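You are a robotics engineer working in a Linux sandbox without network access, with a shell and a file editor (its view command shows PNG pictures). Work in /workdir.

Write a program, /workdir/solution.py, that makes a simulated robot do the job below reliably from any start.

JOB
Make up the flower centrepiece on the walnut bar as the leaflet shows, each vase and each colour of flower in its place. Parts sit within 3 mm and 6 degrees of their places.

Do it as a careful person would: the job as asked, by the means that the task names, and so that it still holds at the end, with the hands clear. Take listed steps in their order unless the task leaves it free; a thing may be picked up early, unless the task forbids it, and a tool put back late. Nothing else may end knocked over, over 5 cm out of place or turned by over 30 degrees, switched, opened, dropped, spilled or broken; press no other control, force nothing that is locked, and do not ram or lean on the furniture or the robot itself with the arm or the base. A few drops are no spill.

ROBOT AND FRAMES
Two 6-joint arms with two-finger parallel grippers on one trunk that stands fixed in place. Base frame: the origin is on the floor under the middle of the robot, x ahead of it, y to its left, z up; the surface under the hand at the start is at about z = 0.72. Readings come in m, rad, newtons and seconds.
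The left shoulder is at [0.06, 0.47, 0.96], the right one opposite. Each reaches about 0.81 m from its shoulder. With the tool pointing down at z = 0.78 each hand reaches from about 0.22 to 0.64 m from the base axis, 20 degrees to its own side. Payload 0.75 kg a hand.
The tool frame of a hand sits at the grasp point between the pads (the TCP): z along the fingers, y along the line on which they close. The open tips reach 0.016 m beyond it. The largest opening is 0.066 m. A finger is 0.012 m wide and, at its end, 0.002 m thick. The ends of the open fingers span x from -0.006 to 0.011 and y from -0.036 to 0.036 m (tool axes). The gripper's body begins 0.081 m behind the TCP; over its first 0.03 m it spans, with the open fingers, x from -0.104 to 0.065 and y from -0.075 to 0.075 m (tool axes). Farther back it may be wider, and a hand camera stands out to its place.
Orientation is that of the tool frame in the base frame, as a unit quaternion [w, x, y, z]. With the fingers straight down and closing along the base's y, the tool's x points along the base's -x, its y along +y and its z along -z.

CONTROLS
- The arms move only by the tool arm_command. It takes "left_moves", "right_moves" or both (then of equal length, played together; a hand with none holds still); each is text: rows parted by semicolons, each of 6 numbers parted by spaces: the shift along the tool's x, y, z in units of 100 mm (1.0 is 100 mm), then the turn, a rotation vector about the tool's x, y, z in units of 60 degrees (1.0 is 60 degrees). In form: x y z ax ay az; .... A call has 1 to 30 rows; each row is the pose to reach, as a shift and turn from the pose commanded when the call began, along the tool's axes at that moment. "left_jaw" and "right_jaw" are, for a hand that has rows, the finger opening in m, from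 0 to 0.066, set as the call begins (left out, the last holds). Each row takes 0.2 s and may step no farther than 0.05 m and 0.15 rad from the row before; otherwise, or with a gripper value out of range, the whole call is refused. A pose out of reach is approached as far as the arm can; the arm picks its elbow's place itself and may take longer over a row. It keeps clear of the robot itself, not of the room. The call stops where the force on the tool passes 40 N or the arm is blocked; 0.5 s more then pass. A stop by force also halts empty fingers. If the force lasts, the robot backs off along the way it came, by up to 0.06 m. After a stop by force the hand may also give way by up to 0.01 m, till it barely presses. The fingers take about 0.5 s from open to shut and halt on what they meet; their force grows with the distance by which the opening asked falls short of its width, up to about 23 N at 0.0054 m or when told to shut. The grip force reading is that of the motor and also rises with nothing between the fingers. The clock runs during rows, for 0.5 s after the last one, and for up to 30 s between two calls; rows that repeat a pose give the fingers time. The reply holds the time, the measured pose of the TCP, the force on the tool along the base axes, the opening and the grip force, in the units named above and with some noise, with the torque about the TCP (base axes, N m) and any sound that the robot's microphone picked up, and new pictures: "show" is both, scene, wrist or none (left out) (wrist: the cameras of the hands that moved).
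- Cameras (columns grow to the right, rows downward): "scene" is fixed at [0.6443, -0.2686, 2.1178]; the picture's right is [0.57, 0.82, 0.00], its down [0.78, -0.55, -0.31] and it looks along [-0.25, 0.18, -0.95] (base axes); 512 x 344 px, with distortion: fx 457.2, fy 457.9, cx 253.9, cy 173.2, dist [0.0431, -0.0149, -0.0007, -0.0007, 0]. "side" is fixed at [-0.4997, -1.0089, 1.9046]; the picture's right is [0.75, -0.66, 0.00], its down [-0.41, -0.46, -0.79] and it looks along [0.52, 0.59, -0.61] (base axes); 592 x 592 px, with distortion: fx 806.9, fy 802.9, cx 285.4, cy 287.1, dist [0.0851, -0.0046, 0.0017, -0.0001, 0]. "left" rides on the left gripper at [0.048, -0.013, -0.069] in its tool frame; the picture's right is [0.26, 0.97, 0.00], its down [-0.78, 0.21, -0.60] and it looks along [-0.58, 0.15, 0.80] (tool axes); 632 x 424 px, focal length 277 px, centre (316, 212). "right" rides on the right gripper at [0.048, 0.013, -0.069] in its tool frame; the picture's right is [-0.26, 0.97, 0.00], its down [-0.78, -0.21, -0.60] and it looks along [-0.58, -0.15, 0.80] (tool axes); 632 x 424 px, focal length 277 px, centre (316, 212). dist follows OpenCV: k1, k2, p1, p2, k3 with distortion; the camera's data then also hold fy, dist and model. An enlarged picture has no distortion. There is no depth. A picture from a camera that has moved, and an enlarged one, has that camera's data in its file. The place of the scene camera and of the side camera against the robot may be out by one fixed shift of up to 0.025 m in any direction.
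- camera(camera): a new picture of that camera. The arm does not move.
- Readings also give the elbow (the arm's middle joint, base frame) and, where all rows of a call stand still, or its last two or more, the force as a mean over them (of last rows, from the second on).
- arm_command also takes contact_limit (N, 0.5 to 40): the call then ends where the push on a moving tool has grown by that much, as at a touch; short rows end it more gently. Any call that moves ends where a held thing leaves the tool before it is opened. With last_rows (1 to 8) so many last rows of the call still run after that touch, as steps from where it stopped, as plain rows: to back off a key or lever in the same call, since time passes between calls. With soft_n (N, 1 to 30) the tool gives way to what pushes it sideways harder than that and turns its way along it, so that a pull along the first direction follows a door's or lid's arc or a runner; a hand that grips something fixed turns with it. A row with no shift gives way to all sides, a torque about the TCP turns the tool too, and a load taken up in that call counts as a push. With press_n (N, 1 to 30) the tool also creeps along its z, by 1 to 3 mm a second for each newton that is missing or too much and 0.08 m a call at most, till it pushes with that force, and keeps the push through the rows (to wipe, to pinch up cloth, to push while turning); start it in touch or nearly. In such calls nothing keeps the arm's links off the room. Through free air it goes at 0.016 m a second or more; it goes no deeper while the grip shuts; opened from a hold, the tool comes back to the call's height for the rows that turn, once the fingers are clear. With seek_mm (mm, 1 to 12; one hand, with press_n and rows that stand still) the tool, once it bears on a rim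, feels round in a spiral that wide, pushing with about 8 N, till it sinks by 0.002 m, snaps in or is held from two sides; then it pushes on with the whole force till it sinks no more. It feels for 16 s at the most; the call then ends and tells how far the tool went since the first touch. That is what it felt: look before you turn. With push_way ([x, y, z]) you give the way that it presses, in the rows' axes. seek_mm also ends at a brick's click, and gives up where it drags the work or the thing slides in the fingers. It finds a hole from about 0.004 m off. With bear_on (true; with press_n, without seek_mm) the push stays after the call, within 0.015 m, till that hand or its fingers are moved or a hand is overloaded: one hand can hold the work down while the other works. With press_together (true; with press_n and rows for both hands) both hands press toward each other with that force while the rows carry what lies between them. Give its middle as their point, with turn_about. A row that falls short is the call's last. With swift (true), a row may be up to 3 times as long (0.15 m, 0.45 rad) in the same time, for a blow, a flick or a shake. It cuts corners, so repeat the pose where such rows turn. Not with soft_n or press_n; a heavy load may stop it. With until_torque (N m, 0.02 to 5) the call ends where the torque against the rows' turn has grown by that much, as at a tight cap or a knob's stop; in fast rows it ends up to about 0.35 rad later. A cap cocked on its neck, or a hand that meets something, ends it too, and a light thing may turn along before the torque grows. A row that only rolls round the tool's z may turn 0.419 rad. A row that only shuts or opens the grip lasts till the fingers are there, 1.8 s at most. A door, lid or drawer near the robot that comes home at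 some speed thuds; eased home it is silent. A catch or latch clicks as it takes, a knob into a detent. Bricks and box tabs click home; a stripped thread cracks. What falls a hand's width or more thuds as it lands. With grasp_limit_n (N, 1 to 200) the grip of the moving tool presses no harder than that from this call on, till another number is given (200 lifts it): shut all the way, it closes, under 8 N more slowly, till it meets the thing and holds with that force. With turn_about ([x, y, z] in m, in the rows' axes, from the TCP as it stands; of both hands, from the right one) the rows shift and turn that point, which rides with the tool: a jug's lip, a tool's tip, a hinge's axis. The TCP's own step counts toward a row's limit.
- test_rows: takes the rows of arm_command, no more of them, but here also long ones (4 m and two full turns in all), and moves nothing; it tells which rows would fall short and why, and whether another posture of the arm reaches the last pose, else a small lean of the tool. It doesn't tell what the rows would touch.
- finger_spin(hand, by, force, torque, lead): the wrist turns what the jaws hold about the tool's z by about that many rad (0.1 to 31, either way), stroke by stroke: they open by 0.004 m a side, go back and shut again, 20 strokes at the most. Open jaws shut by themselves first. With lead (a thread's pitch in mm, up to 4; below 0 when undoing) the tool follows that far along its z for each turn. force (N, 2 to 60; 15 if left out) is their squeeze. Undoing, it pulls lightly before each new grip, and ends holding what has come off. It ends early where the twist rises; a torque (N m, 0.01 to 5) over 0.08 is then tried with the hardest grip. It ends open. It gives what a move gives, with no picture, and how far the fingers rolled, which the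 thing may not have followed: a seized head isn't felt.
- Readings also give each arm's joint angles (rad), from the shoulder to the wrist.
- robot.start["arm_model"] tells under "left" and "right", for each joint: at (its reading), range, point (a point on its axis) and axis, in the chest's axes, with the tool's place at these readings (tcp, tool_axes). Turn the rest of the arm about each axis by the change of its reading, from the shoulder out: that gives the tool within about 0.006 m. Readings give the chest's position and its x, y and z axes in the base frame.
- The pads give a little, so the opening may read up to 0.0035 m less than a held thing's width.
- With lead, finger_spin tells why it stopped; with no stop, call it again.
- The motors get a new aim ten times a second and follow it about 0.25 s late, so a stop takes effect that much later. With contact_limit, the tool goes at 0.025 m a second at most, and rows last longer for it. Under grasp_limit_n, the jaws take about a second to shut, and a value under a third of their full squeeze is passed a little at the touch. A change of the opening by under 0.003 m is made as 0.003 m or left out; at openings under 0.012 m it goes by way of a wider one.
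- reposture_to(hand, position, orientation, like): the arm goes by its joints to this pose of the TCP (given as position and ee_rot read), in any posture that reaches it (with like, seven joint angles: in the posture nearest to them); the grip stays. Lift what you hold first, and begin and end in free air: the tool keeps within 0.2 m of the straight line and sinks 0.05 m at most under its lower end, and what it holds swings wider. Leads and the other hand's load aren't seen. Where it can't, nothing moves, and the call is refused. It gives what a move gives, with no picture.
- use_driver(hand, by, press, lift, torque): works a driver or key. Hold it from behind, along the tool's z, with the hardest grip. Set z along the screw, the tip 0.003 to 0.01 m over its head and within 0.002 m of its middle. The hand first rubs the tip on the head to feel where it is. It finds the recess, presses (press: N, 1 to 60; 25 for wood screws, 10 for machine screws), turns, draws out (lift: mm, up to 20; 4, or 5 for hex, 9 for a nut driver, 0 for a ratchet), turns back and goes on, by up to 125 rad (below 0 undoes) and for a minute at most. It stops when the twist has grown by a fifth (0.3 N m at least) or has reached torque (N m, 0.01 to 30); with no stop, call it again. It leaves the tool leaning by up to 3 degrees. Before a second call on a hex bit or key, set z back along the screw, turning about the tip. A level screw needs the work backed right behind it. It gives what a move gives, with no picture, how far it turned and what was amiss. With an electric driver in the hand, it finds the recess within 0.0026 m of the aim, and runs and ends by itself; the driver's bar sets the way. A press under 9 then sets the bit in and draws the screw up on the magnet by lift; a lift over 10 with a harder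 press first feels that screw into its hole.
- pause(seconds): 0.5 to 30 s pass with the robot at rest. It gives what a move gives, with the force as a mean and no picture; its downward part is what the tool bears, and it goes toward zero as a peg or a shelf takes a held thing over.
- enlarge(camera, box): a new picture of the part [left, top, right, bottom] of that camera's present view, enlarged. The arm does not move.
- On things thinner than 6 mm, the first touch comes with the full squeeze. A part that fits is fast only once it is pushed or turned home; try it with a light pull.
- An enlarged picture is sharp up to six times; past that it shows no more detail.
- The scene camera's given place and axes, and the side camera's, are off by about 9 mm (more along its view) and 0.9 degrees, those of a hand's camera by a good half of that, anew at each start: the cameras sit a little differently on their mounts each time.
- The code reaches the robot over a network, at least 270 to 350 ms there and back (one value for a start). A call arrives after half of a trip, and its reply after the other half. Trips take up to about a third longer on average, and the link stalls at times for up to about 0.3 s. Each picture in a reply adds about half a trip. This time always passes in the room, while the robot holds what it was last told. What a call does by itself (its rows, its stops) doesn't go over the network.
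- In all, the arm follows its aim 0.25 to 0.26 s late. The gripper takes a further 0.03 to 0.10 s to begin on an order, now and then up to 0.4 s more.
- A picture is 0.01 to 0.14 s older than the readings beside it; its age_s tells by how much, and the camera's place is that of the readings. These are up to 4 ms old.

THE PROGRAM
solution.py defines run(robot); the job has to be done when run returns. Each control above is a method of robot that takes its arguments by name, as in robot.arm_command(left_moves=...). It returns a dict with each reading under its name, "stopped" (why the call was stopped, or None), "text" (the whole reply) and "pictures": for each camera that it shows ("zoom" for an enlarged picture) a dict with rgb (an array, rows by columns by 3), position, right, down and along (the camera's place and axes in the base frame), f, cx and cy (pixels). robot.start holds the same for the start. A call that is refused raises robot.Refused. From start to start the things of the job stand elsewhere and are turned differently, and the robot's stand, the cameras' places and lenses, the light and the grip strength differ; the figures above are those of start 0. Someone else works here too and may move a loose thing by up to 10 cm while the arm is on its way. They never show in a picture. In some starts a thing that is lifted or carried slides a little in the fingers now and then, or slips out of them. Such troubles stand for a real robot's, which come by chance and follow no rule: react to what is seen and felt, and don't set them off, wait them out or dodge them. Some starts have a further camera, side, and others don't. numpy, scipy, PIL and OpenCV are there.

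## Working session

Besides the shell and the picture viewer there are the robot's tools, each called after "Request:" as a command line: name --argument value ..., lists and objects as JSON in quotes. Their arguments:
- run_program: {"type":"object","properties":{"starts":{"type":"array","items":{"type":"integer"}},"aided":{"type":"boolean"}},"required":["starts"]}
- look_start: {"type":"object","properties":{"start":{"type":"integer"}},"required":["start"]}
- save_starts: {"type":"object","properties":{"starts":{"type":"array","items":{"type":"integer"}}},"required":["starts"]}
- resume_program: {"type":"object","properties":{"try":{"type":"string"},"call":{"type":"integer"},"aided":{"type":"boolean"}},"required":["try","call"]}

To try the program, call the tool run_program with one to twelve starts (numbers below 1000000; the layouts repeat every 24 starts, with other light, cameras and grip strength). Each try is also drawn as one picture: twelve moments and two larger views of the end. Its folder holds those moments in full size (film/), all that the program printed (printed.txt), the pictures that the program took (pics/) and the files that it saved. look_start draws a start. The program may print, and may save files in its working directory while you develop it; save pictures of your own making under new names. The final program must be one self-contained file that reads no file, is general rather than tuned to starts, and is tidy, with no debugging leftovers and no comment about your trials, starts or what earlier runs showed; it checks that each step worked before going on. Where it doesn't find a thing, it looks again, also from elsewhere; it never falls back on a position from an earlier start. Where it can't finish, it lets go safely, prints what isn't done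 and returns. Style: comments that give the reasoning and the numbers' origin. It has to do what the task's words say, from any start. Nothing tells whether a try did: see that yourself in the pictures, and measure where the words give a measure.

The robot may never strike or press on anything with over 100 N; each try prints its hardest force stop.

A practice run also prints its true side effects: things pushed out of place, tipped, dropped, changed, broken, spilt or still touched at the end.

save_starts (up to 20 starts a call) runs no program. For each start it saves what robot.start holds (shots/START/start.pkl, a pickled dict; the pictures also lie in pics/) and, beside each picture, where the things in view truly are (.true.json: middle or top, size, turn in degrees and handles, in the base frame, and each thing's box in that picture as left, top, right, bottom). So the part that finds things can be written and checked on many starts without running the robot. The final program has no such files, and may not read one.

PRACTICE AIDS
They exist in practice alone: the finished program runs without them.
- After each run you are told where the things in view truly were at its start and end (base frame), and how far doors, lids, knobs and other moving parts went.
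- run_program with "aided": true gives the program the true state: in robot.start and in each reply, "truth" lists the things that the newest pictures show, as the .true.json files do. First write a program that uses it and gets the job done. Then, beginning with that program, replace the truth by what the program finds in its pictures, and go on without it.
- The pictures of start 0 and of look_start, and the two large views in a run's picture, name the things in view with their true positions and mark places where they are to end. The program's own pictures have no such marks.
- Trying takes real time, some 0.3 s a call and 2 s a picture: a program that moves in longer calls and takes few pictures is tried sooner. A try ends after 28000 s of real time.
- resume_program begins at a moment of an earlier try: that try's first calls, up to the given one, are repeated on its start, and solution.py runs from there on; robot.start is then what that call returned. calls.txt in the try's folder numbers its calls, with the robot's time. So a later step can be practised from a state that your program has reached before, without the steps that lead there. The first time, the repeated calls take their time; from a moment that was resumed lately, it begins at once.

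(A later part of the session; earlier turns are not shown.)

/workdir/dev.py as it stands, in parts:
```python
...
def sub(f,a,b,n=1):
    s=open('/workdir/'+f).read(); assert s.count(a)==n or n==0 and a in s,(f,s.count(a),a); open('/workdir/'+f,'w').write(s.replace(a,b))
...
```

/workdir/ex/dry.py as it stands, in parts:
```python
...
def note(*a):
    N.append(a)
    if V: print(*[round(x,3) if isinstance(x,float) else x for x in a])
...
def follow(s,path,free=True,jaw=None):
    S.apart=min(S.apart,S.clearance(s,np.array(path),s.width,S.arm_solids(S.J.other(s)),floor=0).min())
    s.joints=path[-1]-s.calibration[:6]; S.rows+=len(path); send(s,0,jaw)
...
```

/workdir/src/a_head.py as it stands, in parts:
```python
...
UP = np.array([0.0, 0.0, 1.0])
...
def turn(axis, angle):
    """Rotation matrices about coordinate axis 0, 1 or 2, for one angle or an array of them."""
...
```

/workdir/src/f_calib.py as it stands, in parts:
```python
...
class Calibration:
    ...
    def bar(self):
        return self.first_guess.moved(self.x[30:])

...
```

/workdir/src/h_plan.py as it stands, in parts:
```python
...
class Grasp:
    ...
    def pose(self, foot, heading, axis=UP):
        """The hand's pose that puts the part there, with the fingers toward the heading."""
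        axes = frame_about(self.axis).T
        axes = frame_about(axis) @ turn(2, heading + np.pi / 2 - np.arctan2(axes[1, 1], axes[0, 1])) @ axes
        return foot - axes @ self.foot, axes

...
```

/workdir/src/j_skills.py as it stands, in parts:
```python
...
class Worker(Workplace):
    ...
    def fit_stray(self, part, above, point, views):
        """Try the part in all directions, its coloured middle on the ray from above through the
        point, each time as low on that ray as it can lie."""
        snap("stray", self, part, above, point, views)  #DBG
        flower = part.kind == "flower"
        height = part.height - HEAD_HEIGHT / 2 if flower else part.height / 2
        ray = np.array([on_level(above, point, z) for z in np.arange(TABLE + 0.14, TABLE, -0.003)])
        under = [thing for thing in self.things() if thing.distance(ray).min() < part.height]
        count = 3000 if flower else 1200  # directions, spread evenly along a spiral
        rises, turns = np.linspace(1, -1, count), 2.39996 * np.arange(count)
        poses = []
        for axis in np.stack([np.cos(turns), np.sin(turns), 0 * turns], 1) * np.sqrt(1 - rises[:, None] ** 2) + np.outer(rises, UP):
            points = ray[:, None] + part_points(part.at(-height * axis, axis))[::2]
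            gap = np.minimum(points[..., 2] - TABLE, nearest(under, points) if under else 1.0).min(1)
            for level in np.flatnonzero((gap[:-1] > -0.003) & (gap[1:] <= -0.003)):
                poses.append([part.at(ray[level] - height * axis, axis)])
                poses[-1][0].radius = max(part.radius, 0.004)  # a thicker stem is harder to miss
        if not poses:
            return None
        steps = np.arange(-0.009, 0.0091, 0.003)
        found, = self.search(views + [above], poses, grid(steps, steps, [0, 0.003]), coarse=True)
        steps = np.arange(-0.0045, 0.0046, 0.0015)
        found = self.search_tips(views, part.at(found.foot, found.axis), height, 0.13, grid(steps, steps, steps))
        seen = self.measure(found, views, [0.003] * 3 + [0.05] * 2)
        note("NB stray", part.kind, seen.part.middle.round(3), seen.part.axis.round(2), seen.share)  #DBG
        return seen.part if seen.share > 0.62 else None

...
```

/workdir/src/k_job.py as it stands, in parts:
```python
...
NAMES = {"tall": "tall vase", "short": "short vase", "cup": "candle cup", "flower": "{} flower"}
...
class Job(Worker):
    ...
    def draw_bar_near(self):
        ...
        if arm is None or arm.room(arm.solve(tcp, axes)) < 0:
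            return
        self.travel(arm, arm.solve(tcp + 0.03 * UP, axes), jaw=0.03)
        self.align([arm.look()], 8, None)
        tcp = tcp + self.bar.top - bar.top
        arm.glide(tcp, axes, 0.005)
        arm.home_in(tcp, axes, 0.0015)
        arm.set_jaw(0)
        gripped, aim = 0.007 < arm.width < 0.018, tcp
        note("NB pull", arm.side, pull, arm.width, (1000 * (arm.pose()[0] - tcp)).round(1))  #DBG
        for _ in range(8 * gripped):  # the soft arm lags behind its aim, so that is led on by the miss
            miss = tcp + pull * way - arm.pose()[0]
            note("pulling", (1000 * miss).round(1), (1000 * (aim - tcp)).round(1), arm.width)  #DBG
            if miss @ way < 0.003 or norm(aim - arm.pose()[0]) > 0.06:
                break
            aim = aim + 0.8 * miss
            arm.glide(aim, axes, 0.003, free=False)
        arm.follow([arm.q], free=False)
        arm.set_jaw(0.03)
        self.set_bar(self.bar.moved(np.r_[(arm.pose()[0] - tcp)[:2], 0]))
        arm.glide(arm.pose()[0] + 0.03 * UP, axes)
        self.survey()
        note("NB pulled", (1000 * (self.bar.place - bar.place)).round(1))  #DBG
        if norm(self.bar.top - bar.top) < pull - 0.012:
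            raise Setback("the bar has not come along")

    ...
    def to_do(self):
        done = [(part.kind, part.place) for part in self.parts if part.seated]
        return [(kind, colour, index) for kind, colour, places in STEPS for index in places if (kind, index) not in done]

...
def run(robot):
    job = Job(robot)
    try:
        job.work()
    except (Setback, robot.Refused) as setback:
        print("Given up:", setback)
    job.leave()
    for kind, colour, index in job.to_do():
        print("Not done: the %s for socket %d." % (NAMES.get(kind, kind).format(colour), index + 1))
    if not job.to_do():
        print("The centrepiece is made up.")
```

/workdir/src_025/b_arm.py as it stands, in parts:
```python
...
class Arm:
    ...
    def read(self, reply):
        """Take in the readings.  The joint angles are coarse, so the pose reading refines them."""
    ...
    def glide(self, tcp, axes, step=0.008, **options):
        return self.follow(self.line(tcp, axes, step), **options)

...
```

Request:
run_program --starts '[22,46,25,38,39,41]' --aided true

```text
start 22: the program ran to its end; ended at 570 s after 219 calls; force stops 0; side effects: none; picture: runs/026_start22/film.png
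truly, at the start (base frame, m): walnut bar middle [0.635, -0.1, 0.735], turned -101.0 degrees; short bud vase middle [0.517, 0.203, 0.757], turned -127.0 degrees; chrysanthemum middle [0.555, -0.41, 0.795], turned -66.0 degrees; tall bud vase middle [0.74, 0.279, 0.772], turned -78.0 degrees; chrysanthemum middle [0.631, -0.44, 0.795], turned -66.0 degrees; short bud vase middle [0.517, 0.289, 0.757], turned -71.0 degrees; chrysanthemum middle [0.503, -0.434, 0.795], turned -66.0 degrees; tall bud vase middle [0.573, 0.214, 0.772], turned -72.0 degrees; chrysanthemum middle [0.526, -0.487, 0.795], turned -66.0 degrees; short bud vase middle [0.66, 0.271, 0.757], turned -70.0 degrees; chrysanthemum middle [0.683, -0.417, 0.795], turned -66.0 degrees; tall bud vase middle [0.644, 0.135, 0.772], turned -85.0 degrees; chrysanthemum middle [0.659, -0.364, 0.795], turned -66.0 degrees; short bud vase middle [0.699, 0.159, 0.757], turned -98.0 degrees; chrysanthemum middle [0.579, -0.463, 0.795], turned -66.0 degrees; candle cup middle [0.425, -0.033, 0.737], turned -60.0 degrees
truly, at the end (base frame, m): walnut bar middle [0.583, -0.08, 0.735], turned -105.0 degrees; short bud vase middle [0.517, 0.203, 0.757], turned -127.0 degrees; chrysanthemum middle [0.555, -0.41, 0.795], turned -66.0 degrees; tall bud vase middle [0.74, 0.279, 0.772], turned -78.0 degrees; chrysanthemum middle [0.436, -0.141, 0.759], turned 14.0 degrees; short bud vase middle [0.399, 0.038, 0.757], turned -92.0 degrees; chrysanthemum middle [0.503, -0.434, 0.795], turned -66.0 degrees; tall bud vase middle [0.573, 0.214, 0.772], turned -72.0 degrees; chrysanthemum middle [0.527, -0.487, 0.795], turned -66.0 degrees; short bud vase middle [0.66, 0.271, 0.757], turned -70.0 degrees; chrysanthemum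 middle [0.683, -0.417, 0.795], turned -66.0 degrees; tall bud vase middle [0.644, 0.135, 0.772], turned -85.0 degrees; chrysanthemum middle [0.659, -0.364, 0.795], turned -66.0 degrees; short bud vase middle [0.699, 0.159, 0.757], turned -98.0 degrees; chrysanthemum middle [0.579, -0.463, 0.795], turned -66.0 degrees; candle cup middle [0.425, -0.033, 0.737], turned -60.0 degrees
Not done: the tall vase for socket 2.
Not done: the tall vase for socket 4.
Not done: the tall vase for socket 6.
Not done: the short vase for socket 1.
Not done: the short vase for socket 3.
Not done: the short vase for socket 5.
Not done: the short vase for socket 7.
Not done: the candle cup for socket 8.
Not done: the candle cup for socket 9.
Not done: the candle cup for socket 10.
Not done: the tealight for socket 8.
Not done: the tealight for socket 9.
Not done: the tealight for socket 10.
Not done: the red flower for socket 4.
Not done: the red flower for socket 2.
Not done: the red flower for socket 6.
Not done: the yellow flower for socket 1.
Not done: the yellow flower for socket 7.
Not done: the white flower for socket 3.
Not done: the white flower for socket 5.

start 46: the program ran to its end; ended at 944 s after 337 calls; force stops 0; side effects: none; picture: runs/026_start46/film.png
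truly, at the start (base frame, m): walnut bar middle [0.635, -0.1, 0.735], turned -101.0 degrees; short bud vase middle [0.517, 0.203, 0.757], turned -127.0 degrees; chrysanthemum middle [0.555, -0.41, 0.795], turned -66.0 degrees; tall bud vase middle [0.74, 0.279, 0.772], turned -78.0 degrees; chrysanthemum middle [0.631, -0.44, 0.795], turned -66.0 degrees; short bud vase middle [0.517, 0.289, 0.757], turned -71.0 degrees; chrysanthemum middle [0.503, -0.434, 0.795], turned -66.0 degrees; tall bud vase middle [0.573, 0.214, 0.772], turned -72.0 degrees; chrysanthemum middle [0.526, -0.487, 0.795], turned -66.0 degrees; short bud vase middle [0.66, 0.271, 0.757], turned -70.0 degrees; chrysanthemum middle [0.683, -0.417, 0.795], turned -66.0 degrees; tall bud vase middle [0.644, 0.135, 0.772], turned -85.0 degrees; chrysanthemum middle [0.659, -0.364, 0.795], turned -66.0 degrees; short bud vase middle [0.699, 0.159, 0.757], turned -98.0 degrees; chrysanthemum middle [0.579, -0.463, 0.795], turned -66.0 degrees; candle cup middle [0.425, -0.033, 0.737], turned -60.0 degrees
truly, at the end (base frame, m): walnut bar middle [0.593, -0.096, 0.735], turned -104.0 degrees; short bud vase middle [0.517, 0.203, 0.757], turned -127.0 degrees; chrysanthemum middle [0.555, -0.41, 0.795], turned -66.0 degrees; tall bud vase middle [0.74, 0.279, 0.772], turned -78.0 degrees; chrysanthemum middle [0.631, -0.44, 0.795], turned -66.0 degrees; short bud vase middle [0.402, 0.033, 0.757], turned 175.0 degrees; chrysanthemum middle [0.811, -0.373, 0.735], turned 36.0 degrees; tall bud vase middle [0.6, 0.147, 0.733], turned -41.0 degrees; chrysanthemum middle [0.421, -0.142, 0.733], turned -118.0 degrees; short bud vase middle [0.66, 0.271, 0.757], turned -70.0 degrees; chrysanthemum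 middle [0.683, -0.417, 0.795], turned -66.0 degrees; tall bud vase middle [0.644, 0.135, 0.772], turned -85.0 degrees; chrysanthemum middle [0.659, -0.364, 0.795], turned -66.0 degrees; short bud vase middle [0.699, 0.159, 0.757], turned -98.0 degrees; chrysanthemum middle [0.579, -0.463, 0.795], turned -66.0 degrees; candle cup middle [0.425, -0.033, 0.737], turned -60.0 degrees
Not done: the tall vase for socket 2.
Not done: the tall vase for socket 4.
Not done: the tall vase for socket 6.
Not done: the short vase for socket 1.
Not done: the short vase for socket 3.
Not done: the short vase for socket 5.
Not done: the short vase for socket 7.
Not done: the candle cup for socket 8.
Not done: the candle cup for socket 9.
Not done: the candle cup for socket 10.
Not done: the tealight for socket 8.
Not done: the tealight for socket 9.
Not done: the tealight for socket 10.
Not done: the red flower for socket 4.
Not done: the red flower for socket 2.
Not done: the red flower for socket 6.
Not done: the yellow flower for socket 1.
Not done: the yellow flower for socket 7.
Not done: the white flower for socket 3.
Not done: the white flower for socket 5.

start 25: the program ran to its end; ended at 1497 s after 379 calls; force stops 0; side effects: none; picture: runs/026_start25/film.png
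truly, at the start (base frame, m): walnut bar middle [0.604, -0.077, 0.735], turned -95.0 degrees; short bud vase middle [0.705, 0.286, 0.757], turned -113.0 degrees; chrysanthemum middle [0.527, -0.386, 0.795], turned -99.0 degrees; tall bud vase middle [0.625, 0.332, 0.772], turned -66.0 degrees; chrysanthemum middle [0.574, -0.452, 0.795], turned -99.0 degrees; short bud vase middle [0.507, 0.335, 0.757], turned -85.0 degrees; chrysanthemum middle [0.471, -0.377, 0.795], turned -99.0 degrees; tall bud vase middle [0.605, 0.205, 0.772], turned -82.0 degrees; chrysanthemum middle [0.462, -0.434, 0.795], turned -99.0 degrees; short bud vase middle [0.557, 0.262, 0.757], turned -70.0 degrees; chrysanthemum middle [0.63, -0.461, 0.795], turned -99.0 degrees; tall bud vase middle [0.756, 0.194, 0.772], turned -118.0 degrees; chrysanthemum middle [0.64, -0.404, 0.795], turned -99.0 degrees; short bud vase middle [0.651, 0.148, 0.757], turned -101.0 degrees; chrysanthemum middle [0.518, -0.443, 0.795], turned -99.0 degrees; candle cup middle [0.48, -0.007, 0.737], turned -72.0 degrees
truly, at the end (base frame, m): walnut bar middle [0.604, -0.077, 0.735], turned -95.0 degrees; short bud vase middle [0.705, 0.286, 0.757], turned -113.0 degrees; chrysanthemum middle [0.527, -0.386, 0.795], turned -99.0 degrees; tall bud vase middle [0.516, 0.001, 0.749], turned 35.0 degrees; chrysanthemum middle [0.575, -0.452, 0.795], turned -99.0 degrees; short bud vase middle [0.577, 0.042, 0.758], turned 39.0 degrees; chrysanthemum middle [0.533, -0.039, 0.765], turned 45.0 degrees; tall bud vase middle [0.605, 0.205, 0.772], turned -82.0 degrees; chrysanthemum middle [0.462, -0.434, 0.795], turned -99.0 degrees; short bud vase middle [0.557, 0.262, 0.757], turned -70.0 degrees; chrysanthemum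 middle [0.63, -0.461, 0.795], turned -99.0 degrees; tall bud vase middle [0.756, 0.194, 0.772], turned -118.0 degrees; chrysanthemum middle [0.639, -0.404, 0.795], turned -99.0 degrees; short bud vase middle [0.651, 0.148, 0.757], turned -101.0 degrees; chrysanthemum middle [0.518, -0.443, 0.795], turned -99.0 degrees; candle cup middle [0.478, -0.011, 0.737], turned -71.0 degrees
Not done: the tall vase for socket 2.
Not done: the tall vase for socket 4.
Not done: the tall vase for socket 6.
Not done: the short vase for socket 1.
Not done: the short vase for socket 3.
Not done: the short vase for socket 5.
Not done: the short vase for socket 7.
Not done: the candle cup for socket 8.
Not done: the candle cup for socket 9.
Not done: the candle cup for socket 10.
Not done: the tealight for socket 8.
Not done: the tealight for socket 9.
Not done: the tealight for socket 10.
Not done: the red flower for socket 4.
Not done: the red flower for socket 2.
Not done: the red flower for socket 6.
Not done: the yellow flower for socket 1.
Not done: the yellow flower for socket 7.
Not done: the white flower for socket 3.
Not done: the white flower for socket 5.

start 38: the program ran to its end; ended at 1163 s after 339 calls; force stops 0; side effects: none; picture: runs/026_start38/film.png
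truly, at the start (base frame, m): walnut bar middle [0.484, -0.026, 0.735], turned -101.0 degrees; short bud vase middle [0.43, 0.377, 0.757], turned -78.0 degrees; chrysanthemum middle [0.331, -0.302, 0.795], turned -93.0 degrees; tall bud vase middle [0.524, 0.364, 0.772], turned -127.0 degrees; chrysanthemum middle [0.385, -0.363, 0.795], turned -93.0 degrees; short bud vase middle [0.376, 0.284, 0.757], turned -112.0 degrees; chrysanthemum middle [0.274, -0.299, 0.795], turned -93.0 degrees; tall bud vase middle [0.434, 0.264, 0.772], turned -87.0 degrees; chrysanthemum middle [0.271, -0.357, 0.795], turned -93.0 degrees; short bud vase middle [0.571, 0.288, 0.757], turned -67.0 degrees; chrysanthemum middle [0.442, -0.366, 0.795], turned -93.0 degrees; tall bud vase middle [0.535, 0.24, 0.772], turned -82.0 degrees; chrysanthemum middle [0.445, -0.308, 0.795], turned -93.0 degrees; short bud vase middle [0.38, 0.237, 0.757], turned -89.0 degrees; chrysanthemum middle [0.328, -0.36, 0.795], turned -93.0 degrees; candle cup middle [0.313, 0.057, 0.737], turned -84.0 degrees
truly, at the end (base frame, m): walnut bar middle [0.484, -0.026, 0.735], turned -101.0 degrees; short bud vase middle [0.393, 0.132, 0.733], turned 83.0 degrees; chrysanthemum middle [0.331, -0.302, 0.795], turned -93.0 degrees; tall bud vase middle [0.407, 0.081, 0.743], turned -17.0 degrees; chrysanthemum middle [0.591, -0.006, 0.787], turned 24.0 degrees; short bud vase middle [0.376, 0.284, 0.757], turned -112.0 degrees; chrysanthemum middle [0.274, -0.299, 0.795], turned -93.0 degrees; tall bud vase middle [0.434, 0.264, 0.772], turned -87.0 degrees; chrysanthemum middle [0.271, -0.357, 0.795], turned -93.0 degrees; short bud vase middle [0.571, 0.288, 0.757], turned -67.0 degrees; chrysanthemum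 middle [0.442, -0.366, 0.795], turned -93.0 degrees; tall bud vase middle [0.535, 0.24, 0.772], turned -82.0 degrees; chrysanthemum middle [0.445, -0.308, 0.795], turned -93.0 degrees; short bud vase middle [0.38, 0.237, 0.757], turned -89.0 degrees; chrysanthemum middle [0.594, -0.149, 0.787], turned -25.0 degrees; candle cup middle [0.313, 0.057, 0.737], turned -84.0 degrees
Not done: the tall vase for socket 2.
Not done: the tall vase for socket 4.
Not done: the tall vase for socket 6.
Not done: the short vase for socket 1.
Not done: the short vase for socket 3.
Not done: the short vase for socket 5.
Not done: the short vase for socket 7.
Not done: the candle cup for socket 8.
Not done: the candle cup for socket 9.
Not done: the candle cup for socket 10.
Not done: the tealight for socket 8.
Not done: the tealight for socket 9.
Not done: the tealight for socket 10.
Not done: the red flower for socket 4.
Not done: the red flower for socket 2.
Not done: the red flower for socket 6.
Not done: the yellow flower for socket 1.
Not done: the yellow flower for socket 7.
Not done: the white flower for socket 3.
Not done: the white flower for socket 5.

start 39: the program ran to its end; ended at 540 s after 173 calls; force stops 0; side effects: none; picture: runs/026_start39/film.png
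truly, at the start (base frame, m): walnut bar middle [0.506, 0.02, 0.735], turned -97.0 degrees; short bud vase middle [0.519, 0.371, 0.757], turned -61.0 degrees; chrysanthemum middle [0.473, -0.293, 0.795], turned -94.0 degrees; tall bud vase middle [0.614, 0.386, 0.772], turned -97.0 degrees; chrysanthemum middle [0.526, -0.355, 0.795], turned -94.0 degrees; short bud vase middle [0.463, 0.391, 0.757], turned -69.0 degrees; chrysanthemum middle [0.417, -0.289, 0.795], turned -94.0 degrees; tall bud vase middle [0.516, 0.323, 0.772], turned -102.0 degrees; chrysanthemum middle [0.412, -0.347, 0.795], turned -94.0 degrees; short bud vase middle [0.579, 0.263, 0.757], turned -60.0 degrees; chrysanthemum middle [0.583, -0.359, 0.795], turned -94.0 degrees; tall bud vase middle [0.467, 0.315, 0.772], turned -100.0 degrees; chrysanthemum middle [0.587, -0.301, 0.795], turned -94.0 degrees; short bud vase middle [0.472, 0.255, 0.757], turned -94.0 degrees; chrysanthemum middle [0.469, -0.351, 0.795], turned -94.0 degrees; candle cup middle [0.373, 0.098, 0.737], turned -100.0 degrees
truly, at the end (base frame, m): walnut bar middle [0.506, 0.02, 0.735], turned -97.0 degrees; short bud vase middle [0.519, 0.371, 0.757], turned -61.0 degrees; chrysanthemum middle [0.469, 0.118, 0.771], turned -119.0 degrees; tall bud vase middle [0.614, 0.386, 0.772], turned -97.0 degrees; chrysanthemum middle [0.526, -0.355, 0.795], turned -94.0 degrees; short bud vase middle [0.486, 0.141, 0.759], turned -56.0 degrees; chrysanthemum middle [0.417, -0.289, 0.795], turned -94.0 degrees; tall bud vase middle [0.516, 0.323, 0.772], turned -102.0 degrees; chrysanthemum middle [0.412, -0.347, 0.795], turned -94.0 degrees; short bud vase middle [0.579, 0.263, 0.757], turned -60.0 degrees; chrysanthemum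 middle [0.583, -0.359, 0.795], turned -94.0 degrees; tall bud vase middle [0.467, 0.315, 0.772], turned -100.0 degrees; chrysanthemum middle [0.587, -0.301, 0.795], turned -94.0 degrees; short bud vase middle [0.472, 0.255, 0.757], turned -94.0 degrees; chrysanthemum middle [0.469, -0.351, 0.795], turned -94.0 degrees; candle cup middle [0.373, 0.098, 0.737], turned -100.0 degrees
Not done: the tall vase for socket 2.
Not done: the tall vase for socket 4.
Not done: the tall vase for socket 6.
Not done: the short vase for socket 1.
Not done: the short vase for socket 3.
Not done: the short vase for socket 5.
Not done: the short vase for socket 7.
Not done: the candle cup for socket 8.
Not done: the candle cup for socket 9.
Not done: the candle cup for socket 10.
Not done: the tealight for socket 8.
Not done: the tealight for socket 9.
Not done: the tealight for socket 10.
Not done: the red flower for socket 4.
Not done: the red flower for socket 2.
Not done: the red flower for socket 6.
Not done: the yellow flower for socket 1.
Not done: the yellow flower for socket 7.
Not done: the white flower for socket 3.
Not done: the white flower for socket 5.

start 41: the program ran to its end; ended at 545 s after 161 calls; force stops 0; side effects: none; picture: runs/026_start41/film.png
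truly, at the start (base frame, m): walnut bar middle [0.509, -0.049, 0.735], turned -86.0 degrees; short bud vase middle [0.372, 0.226, 0.757], turned -91.0 degrees; chrysanthemum middle [0.451, -0.335, 0.795], turned -123.0 degrees; tall bud vase middle [0.533, 0.389, 0.772], turned -87.0 degrees; chrysanthemum middle [0.467, -0.415, 0.795], turned -123.0 degrees; short bud vase middle [0.402, 0.373, 0.757], turned -112.0 degrees; chrysanthemum middle [0.404, -0.304, 0.795], turned -123.0 degrees; tall bud vase middle [0.438, 0.25, 0.772], turned -91.0 degrees; chrysanthemum middle [0.372, -0.352, 0.795], turned -123.0 degrees; short bud vase middle [0.455, 0.3, 0.757], turned -96.0 degrees; chrysanthemum middle [0.515, -0.446, 0.795], turned -123.0 degrees; tall bud vase middle [0.555, 0.233, 0.772], turned -87.0 degrees; chrysanthemum middle [0.547, -0.398, 0.795], turned -123.0 degrees; short bud vase middle [0.491, 0.234, 0.757], turned -75.0 degrees; chrysanthemum middle [0.419, -0.384, 0.795], turned -123.0 degrees; candle cup middle [0.379, 0.0, 0.737], turned -65.0 degrees
truly, at the end (base frame, m): walnut bar middle [0.509, -0.049, 0.735], turned -86.0 degrees; short bud vase middle [0.372, 0.226, 0.757], turned -91.0 degrees; chrysanthemum middle [0.451, -0.335, 0.795], turned -123.0 degrees; tall bud vase middle [0.533, 0.389, 0.772], turned -87.0 degrees; chrysanthemum middle [0.467, -0.415, 0.795], turned -123.0 degrees; short bud vase middle [0.52, 0.215, 0.733], turned 178.0 degrees; chrysanthemum middle [0.404, -0.304, 0.795], turned -123.0 degrees; tall bud vase middle [0.438, 0.25, 0.772], turned -91.0 degrees; chrysanthemum middle [0.372, -0.352, 0.795], turned -123.0 degrees; short bud vase middle [0.455, 0.3, 0.758], turned -96.0 degrees;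 chrysanthemum middle [0.515, -0.446, 0.795], turned -123.0 degrees; tall bud vase middle [0.555, 0.233, 0.772], turned -87.0 degrees; chrysanthemum middle [0.547, -0.398, 0.795], turned -123.0 degrees; short bud vase middle [0.495, 0.28, 0.733], turned 2.0 degrees; chrysanthemum middle [0.419, -0.384, 0.795], turned -123.0 degrees; candle cup middle [0.379, 0.0, 0.737], turned -65.0 degrees
Not done: the tall vase for socket 2.
Not done: the tall vase for socket 4.
Not done: the tall vase for socket 6.
Not done: the short vase for socket 1.
Not done: the short vase for socket 3.
Not done: the short vase for socket 5.
Not done: the short vase for socket 7.
Not done: the candle cup for socket 8.
Not done: the candle cup for socket 9.
Not done: the candle cup for socket 10.
Not done: the tealight for socket 8.
Not done: the tealight for socket 9.
Not done: the tealight for socket 10.
Not done: the red flower for socket 4.
Not done: the red flower for socket 2.
Not done: the red flower for socket 6.
Not done: the yellow flower for socket 1.
Not done: the yellow flower for socket 7.
Not done: the white flower for socket 3.
Not done: the white flower for socket 5.
```

```bash
cd /workdir; sed -i 's/x\[3:60\]/x[3:90]/' ex/sum.py; python3 ex/sum.py 026; grep -h "pulling" runs/026*/notes.txt; grep -h calibrated runs/026*/notes.txt | cut -c1-60
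```

```text
start22 <pull right 0.0420 0.0101 [0.8 1.4 1.2]@81> <pulled [-52.3  21.4 -59.7]@97> <dropped short None [0.59 0.04 0.78]@110> <lost short [0.592 0.041 0.778] 0.0000@110> <hunt short None@123> <stray short [0.583 0.077 0.763] [-0.06  1.   -0.01] 0.8793@127> <mouth 0.9601@130> <true [ 0.  5. -0.] tilt 91 90.0000@133> <options 1 (('left', 0.066, 74), np.float64(0.31))@133> <retaken 0.0241@144> > <after [] 0@173> <dropped flower red [ 0.47 -0.33  0.78]@185> <lost flower [ 0.464 -0.336  0.777] 0.0000@185> <hunt flower red@197> <hunt flower red@207> <NOT FOUND@217> <true [  37. -102.  -49.] tilt 4 4.0000@218> 
   TRUTH 16 ca8:139/0 ch6:155/4 ch6:173/4 ch6:207/4 ch6:212/4 ch6:225/4 ch6:253/4 ch9:100/83 sh0:107/0 sh0:208/0 sh7:186/0 sh7:188/0 ta0:169/0 ta0:233/0 ta0:72/0 | 569s sim, 381 real
start25 <dropped short None [0.58 0.04 0.79]@88> <lost short [0.583 0.041 0.787] 0.0000@88> <hunt short None@100> <stray short [0.572 0.044 0.762] [-0.9   0.27  0.34] 0.5781@104> <stray short [ 0.543 -0.421  0.792] [ 0.38  0.78 -0.5 ] 0.5833@109> <stray short [ 0.61  -0.385  0.8  ] [-0.81  0.03  0.58] 0.6506@115> <mouth -0.1140@118> <true [-36. 429. -41.] tilt 65 125.0000@122> <options 0 []@122> <dropped flower white [ 0.59 -0.26  0.78]@135> <lost flower [ 0.582 -0.259  0.778] 0.0000@135> <hunt flower white@147> <stray flower [0.313 0.073 0.758] [ 0.11  0.99 -0.13] 0.4074@152> <stray flower [ 0.303 -0.033  0.782] [-0.03 -0.24  0.97] 0.4143@157> <stray flower [ 0.552 -0.022  0.782] [ 0.51 -0.85 -0.12] 0.4855@161> <hunt flower white@172> <stray flower [0.382 0.138 0.768] [-0.62  0.06  0.79] 0.3295@178> <stray flower [ 0.279 -0.098  0.789] [-0.12  0.64 -0.76] 0.3903@182> <stray flower [ 0.547 -0.014  0.775] [ 0.53 -0.85  0.01] 0.3812@186> <dropped tall None [ 0.59 -0.01  0.77]@207>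 <lost tall [ 0.592 -0.012  0.773] 0.0000@207> <hunt tall None@219> <stray tall [ 0.27  -0.048  0.77 ] [ 0.01 -0.    1.  ] 0.4706@224> <stray tall [0.514 0.002 0.749] [ 0.66 -0.67  0.33] 0.9206@228> <mouth 0.7753@231> <hunt flower white@231> <stray flower [0.36  0.191 0.764] [-0.2  -0.82  0.53] 0.2331@236> <stray flower [ 0.303 -0.033  0.788] [-0.03 -0.2   0.98] 0.3852@241> <hunt flower white@253> <stray flower [0.318 0.201 0.775] [ 0.44 -0.74 -0.5 ] 0.3347@257> <stray flower [ 0.295 -0.012  0.774] [-0.12 -0.61  0.78] 0.4609@262> <stray flower [0.577 0.008 0.787] [-0.51 -0.58  0.64] 0.5056@270> <true [ 2. -1.  0.] tilt 109 109.0000@277> <options 0 []@277> {the flower is not where it was@279} <hunt flower white@289> <stray flower [0.332 0.177 0.787] [ 0.13 -0.51 -0.85] 0.2710@294> <stray flower [ 0.303 -0.034  0.787] [-0.01 -0.1   1.  ] 0.3324@299> <dropped cup None [ 0.58 -0.3   0.78]@315> <lost cup [ 0.582 -0.303  0.776] 0.0000@315> <hunt flower white@326> <stray flower [0.321 0.083 0.736] [ 0.28  0.96 -0.  ] 0.1691@331> <stray flower [ 0.303 -0.031  0.781] [-0.02 -0.18  0.98] 0.3817@336> <hunt flower white@348> <stray flower [0.364 0.199 0.733] [-0.27 -0.94  0.22] 0.4145@352> <stray flower [ 0.299 -0.002  0.78 ] [-0.04 -0.67  0.74] 0.4933@357> <stray flower [ 0.569 -0.061  0.794] [-0.73  0.47  0.5 ] 0.3730@366> <stray flower [ 0.468 -0.626  0.761] [-0.71  0.56  0.43] 0.3750@373> <NOT FOUND@377> <true [-103.  294.  -56.] tilt 0 10.0000@378> 
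   TRUTH 16 ca7:116/0 ch6:170/4 ch6:177/4 ch6:221/4 ch6:226/4 ch6:231/4 ch6:253/4 ch8:58/102 sh0:206/0 sh0:218/0 sh0:72/0 sh7:17/68 ta0:135/0 ta0:162/0 ta7:76/109 | 1496s sim, 1157 real
start38 <dropped short None [0.44 0.07 0.77]@89> <lost short [0.435 0.075 0.771] 0.0000@89> <hunt short None@100> <stray short [0.389 0.094 0.731] [-0.99  0.15 -0.  ] 0.9483@104> <mouth 0.9411@106> <true [-1.  2.  2.] tilt 90 90.0000@108> <options 0 []@108> <dropped flower red [ 0.5  -0.18  0.77]@120> <lost flower [ 0.495 -0.176  0.771] 0.0000@120> <hunt flower red@132> <stray flower [0.611 0.049 0.733] [-0.14 -0.97  0.18] 0.5000@137> <stray flower [ 0.603 -0.057  0.724] [-0.2   0.95  0.24] 0.5779@142> <hunt flower red@154> <stray flower [0.61  0.042 0.73 ] [-0.1  -0.99  0.09] 0.6206@159> <true [-19. -48.  57.] tilt 180 85.0000@161> <options 0 []@161> <dropped tall None [ 0.49 -0.01  0.79]@175> <lost tall [ 0.486 -0.008  0.786] 0.0000@175> <hunt tall None@186> <stray tall [0.487 0.058 0.763] [0.03 1.   0.  ] 0.9299@190> <mouth 0.7385@193> <true [1. 2. 0.] tilt 90 90.0000@195> <options 6 (('left', 0.068, 75), np.float64(0.24))@195> <retaken 0.0241@204> {the left arm stopped: stopped in row 16 (left hand): the held @205} <lost tall [0.379 0.001 0.816] 0.0000@205> <hunt tall None@217> <stray tall [0.39  0.056 0.779] [-0.45 -0.72  0.53] 0.4735@221> <stray tall [0.435 0.101 0.78 ] [-0.87 -0.22  0.43] 0.4651@225> <dropped flower yellow [ 0.45 -0.14  0.77]@239> <lost flower [ 0.452 -0.134  0.773] 0.0000@239> <hunt tall None@250> <stray tall [0.388 0.054 0.785] [-0.4  -0.8   0.44] 0.4846@254> <stray tall [0.441 0.103 0.785] [-0.51  0.66  0.55] 0.5870@258> <hunt flower yellow@258> <stray flower [ 0.596 -0.207  0.725] [-0.09  0.98  0.17] 0.3063@262> <hunt tall None@273> <stray tall [0.391 0.051 0.778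] [-0.6  -0.64  0.48] 0.6132@278> <stray tall [0.428 0.099 0.782] [-0.91 -0.19  0.36] 0.5368@282> <stray tall [0.393 0.086 0.76 ] [0.29 0.81 0.51] 0.5866@288> <stray tall [0.478 0.185 0.803] [-0.51  0.38  0.77] 0.4776@292> <stray tall [0.412 0.123 0.777] [-0.59  0.36  0.72] 0.5426@296> <stray tall [0.382 0.057 0.776] [-0.7  -0.55  0.46] 0.4708@303> <stray tall [0.42  0.09  0.782] [-0.12  0.7   0.7 ] 0.4517@309> <stray tall [0.371 0.028 0.755] [-0.21  0.86  0.46] 0.3877@317> <hunt flower yellow@319> <stray flower [ 0.592 -0.209  0.73 ] [-0.01  1.    0.06] 0.4646@323> <stray flower [ 0.54  -0.159  0.785] [ 0.69  0.02 -0.72] 0.3187@333> <NOT FOUND@337> <true [114. -11. -46.] tilt 180 25.0000@338> 
   TRUTH 16 ca8:165/0 ch2:74/180 ch5:104/180 ch6:129/4 ch6:186/4 ch6:191/4 ch6:237/4 ch6:272/4 sh0:169/0 sh7:184/0 sh7:227/0 sh7:99/90 ta0:118/0 ta0:178/0 ta7:71/78 | 1162s sim, 849 real
start39 <dropped short None [0.47 0.09 0.79]@89> <lost short [0.47  0.094 0.784] 0.0000@89> <hunt short None@101> <stray short [0.48  0.143 0.761] [0.15 0.93 0.34] 0.8194@105> <mouth 0.5173@107> <true [ 5. -2. -1.] tilt 68 109.0000@109> <options 0 []@109> <dropped flower yellow [ 0.5  -0.22  0.8 ]@120> <lost flower [ 0.496 -0.221  0.799] 0.0000@120> <hunt flower yellow@132> <stray flower [0.47  0.118 0.769] [ 0.8  -0.55  0.23] 0.4443@136> <hunt flower yellow@146> <stray flower [0.495 0.025 0.785] [ 0.28  0.95 -0.16] 0.2886@150> <stray flower [0.504 0.072 0.793] [-0.53  0.72  0.45] 0.2594@157> <stray flower [0.504 0.145 0.797] [-0.64 -0.6   0.48] 0.3083@165> <NOT FOUND@171> <true [-74. -86. -69.] tilt 4 17.0000@172> 
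   TRUTH 16 ca7:123/0 ch6:178/4 ch6:180/4 ch6:217/4 ch6:218/4 ch6:231/4 ch6:233/4 ch7:25/91 sh0:116/0 sh0:202/0 sh0:95/0 sh7:16/68 ta0:156/0 ta0:167/0 ta0:223/0 | 539s sim, 443 real
start41 <dropped short None [0.51 0.15 0.8 ]@89> <lost short [0.513 0.149 0.794] 0.0000@89> <hunt short None@101> <stray short [0.519 0.238 0.741] [-0.15  0.94  0.32] 0.5991@106> <stray short [ 0.561 -0.366  0.784] [-0.43  0.8   0.41] 0.4612@110> <stray short [ 0.365 -0.328  0.803] [-0.05  0.07  1.  ] 0.3887@115> <hunt short None@127> <stray short [0.511 0.232 0.76 ] [-0.42 -0.01  0.91] 0.5485@132> <stray short [ 0.554 -0.373  0.792] [-0.52  0.66  0.54] 0.3358@136> <stray short [ 0.372 -0.334  0.8  ] [-0.17 -0.08 -0.98] 0.3476@141> <stray short [0.483 0.275 0.751] [-0.47  0.66  0.6 ] 0.5782@147> <stray short [0.521 0.217 0.735] [-0.09 -0.99  0.1 ] 0.8080@155> <mouth 0.2826@157> <NOT FOUND@159> <true [ 14.  70. -97.] tilt 90 13.0000@160> 
   TRUTH 16 ca7:110/0 ch6:164/3 ch6:195/3 ch6:222/3 ch6:227/3 ch6:246/3 ch9:173/3 ch9:230/3 sh0:107/90 sh0:174/90 sh0:194/0 sh0:204/0 ta0:128/0 ta0:167/0 ta0:281/0 | 544s sim, 451 real
start46 <pull right 0.0420 0.0101 [ 0.1  0.4 -0.2]@83> <pulled [-41.4   4.6 -45.3]@95> <dropped short None [0.6  0.04 0.79]@107> <lost short [0.603 0.043 0.788] 0.0000@107> <hunt short None@121> <stray short [ 0.502 -0.418  0.768] [-0.92 -0.4   0.01] 0.4850@125> <stray short [0.501 0.049 0.732] [-0.07  1.    0.01] 0.9518@129> <mouth 0.8968@131> <true [1. 5. 1.] tilt 90 89.0000@134> <options 2 (('left', 0.066, 74), np.float64(0.25))@134> <retaken 0.0253@154> > <after [] 0@175> <dropped flower white [ 0.58 -0.32  0.79]@187> <lost flower [ 0.576 -0.316  0.79 ] 0.0000@187> <hunt flower white@200> <stray flower [0.241 0.01  0.765] [-0.02 -0.78  0.63] 0.4357@205> <stray flower [ 0.275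 -0.     0.756] [-0.57  0.63  0.52] 0.4387@210> <stray flower [ 0.807 -0.38   0.733] [-0.5   0.86  0.1 ] 0.9303@215> <true [4. 7. 2.] tilt 84 84.0000@219> <options 0 []@219> <dropped tall None [0.55 0.08 0.78]@235> <lost tall [0.558 0.083 0.778] 0.0000@235> <hunt tall None@248> <stray tall [0.599 0.142 0.733] [-0.66 -0.75 -0.01] 0.9731@252> <mouth 0.1423@254> <true [ 1.  5. -0.] tilt 90 90.0000@257> <options 0 []@257> <dropped flower red [ 0.61 -0.11  0.77]@268> <lost flower [ 0.606 -0.109  0.769] 0.0000@268> <hunt flower red@281> <gone flower 3@306> <hunt flower red@320> <stray flower [ 0.473 -0.211  0.753] [-0.19  0.89  0.42] 0.2374@329> <NOT FOUND@335> <true [-159.  -20.  -96.] tilt 82 26.0000@336> 
   TRUTH 16 ca8:154/0 ch6:134/4 ch6:158/4 ch6:191/4 ch6:192/4 ch6:209/4 ch6:258/84 ch9:131/82 sh0:118/0 sh0:222/0 sh7:192/0 sh7:206/0 ta0:114/90 ta0:245/0 ta0:88/0 | 943s sim, 680 real
[81 223s] pulling [-42.    7.   -1.2] [0. 0. 0.] 0.0101
[82 226s] pulling [-17.4  12.2  -1.5] [-33.6   5.6  -1. ] 0.0101
[83 230s] pulling [-11.9  10.9  -1.5] [-47.5  15.3  -2.2] 0.0101
[84 233s] pulling [-7.7  8.5 -1.7] [-57.   24.1  -3.4] 0.0101
[85 237s] pulling [-7.3  8.1 -1.6] [-63.1  30.9  -4.8] 0.0101
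[86 242s] pulling [-7.2  7.8 -1.5] [-68.9  37.3  -6.1] 0.0103
[87 248s] pulling [-6.9  7.7 -1.4] [-74.7  43.6  -7.2] 0.0103
[88 253s] pulling [  9.6 -17.9  -1.4] [-80.2  49.8  -8.3] 0.0101
[83 227s] pulling [-41.3   8.    0.2] [0. 0. 0.] 0.0101
[84 231s] pulling [-16.6  12.7  -0.2] [-33.    6.4   0.1] 0.0101
[85 234s] pulling [-9.9 11.1 -0.4] [-46.3  16.5  -0.1] 0.0101
[86 238s] pulling [-0.2  1.  -0.5] [-54.2  25.4  -0.4] 0.0101
[41 110s] calibrated 6934 7335 0.2213 [ 17.  -6.  -1. -72.  
[74 207s] calibrated 11375 12111 0.2412 [ 18.  -6.  -1. -72.
[42 116s] calibrated 7482 7778 0.1551 [  1.  -1.   2.   5.  
[74 214s] calibrated 12011 12520 0.1654 [  1.  -2.   2.   5.
[42 115s] calibrated 7128 7510 0.2020 [  -6.   -4.    4.    
[75 219s] calibrated 11329 11978 0.2126 [  -5.   -4.    4.  
[41 112s] calibrated 6699 7284 0.2539 [  6.  -5.   7.   7.  
[74 211s] calibrated 10669 11687 0.2590 [  5.  -4.   7.   7.
[41 106s] calibrated 7547 8252 0.1704 [-13.   3.  -3.  53.  
[75 210s] calibrated 11862 12881 0.1667 [-12.   3.  -3.  54.
[41 110s] calibrated 7686 8074 0.2197 [ 17.  -6.  -2. -73.  
[76 210s] calibrated 12260 12969 0.2402 [ 18.  -6.   0. -73.
```

```bash
cd /workdir
python3 - <<'E'
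import dev
s=open('src/k_job.py').read()
a=s.index('        gripped, aim = 0.007'); b=s.index('        arm.follow([arm.q], free=False)')
s=s[:a]+'''        note("NB pull", arm.side, pull, arm.width, (1000 * (arm.pose()[0] - tcp)).round(1))  #DBG
        # The soft arm lags behind its aim, but with a long lead the bar would stick and then jump.
        # The hand lifts a little, and twists against the turn that the waist's giving way brings.
        for lead in (0, 0.007, 0.013) * (0.007 < arm.width < 0.018):
            miss = tcp + pull * way - arm.pose()[0]
            note("pulling", (1000 * miss).round(1), arm.width)  #DBG
            if miss @ way > 0.004:
                aside = np.clip(miss @ bar.axes[:, 0], -lead, lead) * bar.axes[:, 0]
                arm.glide(tcp + (pull + lead) * way + aside + 0.005 * UP, turn(2, -0.1 * arm.out) @ axes, 0.003, free=False)
'''+s[b:]
s=s.replace('''    for kind, colour, index in job.to_do():
        print("Not done: the %s for socket %d." % (NAMES.get(kind, kind).format(colour), index + 1))
    if not job.to_do():
        print("The centrepiece is made up.")
''','''    left = ["%s %d" % (NAMES.get(kind, kind).format(colour), index + 1) for kind, colour, index in job.to_do()]
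    print("Not done (part, socket): " + ", ".join(left) if left else "The centrepiece is made up.")
''')
open('src/k_job.py','w').write(s)
dev.sub('src/j_skills.py','seen.share > 0.62 else None','seen.share > 0.75 else None')
E
python3 build.py dev
```

```text
2388 lines
```

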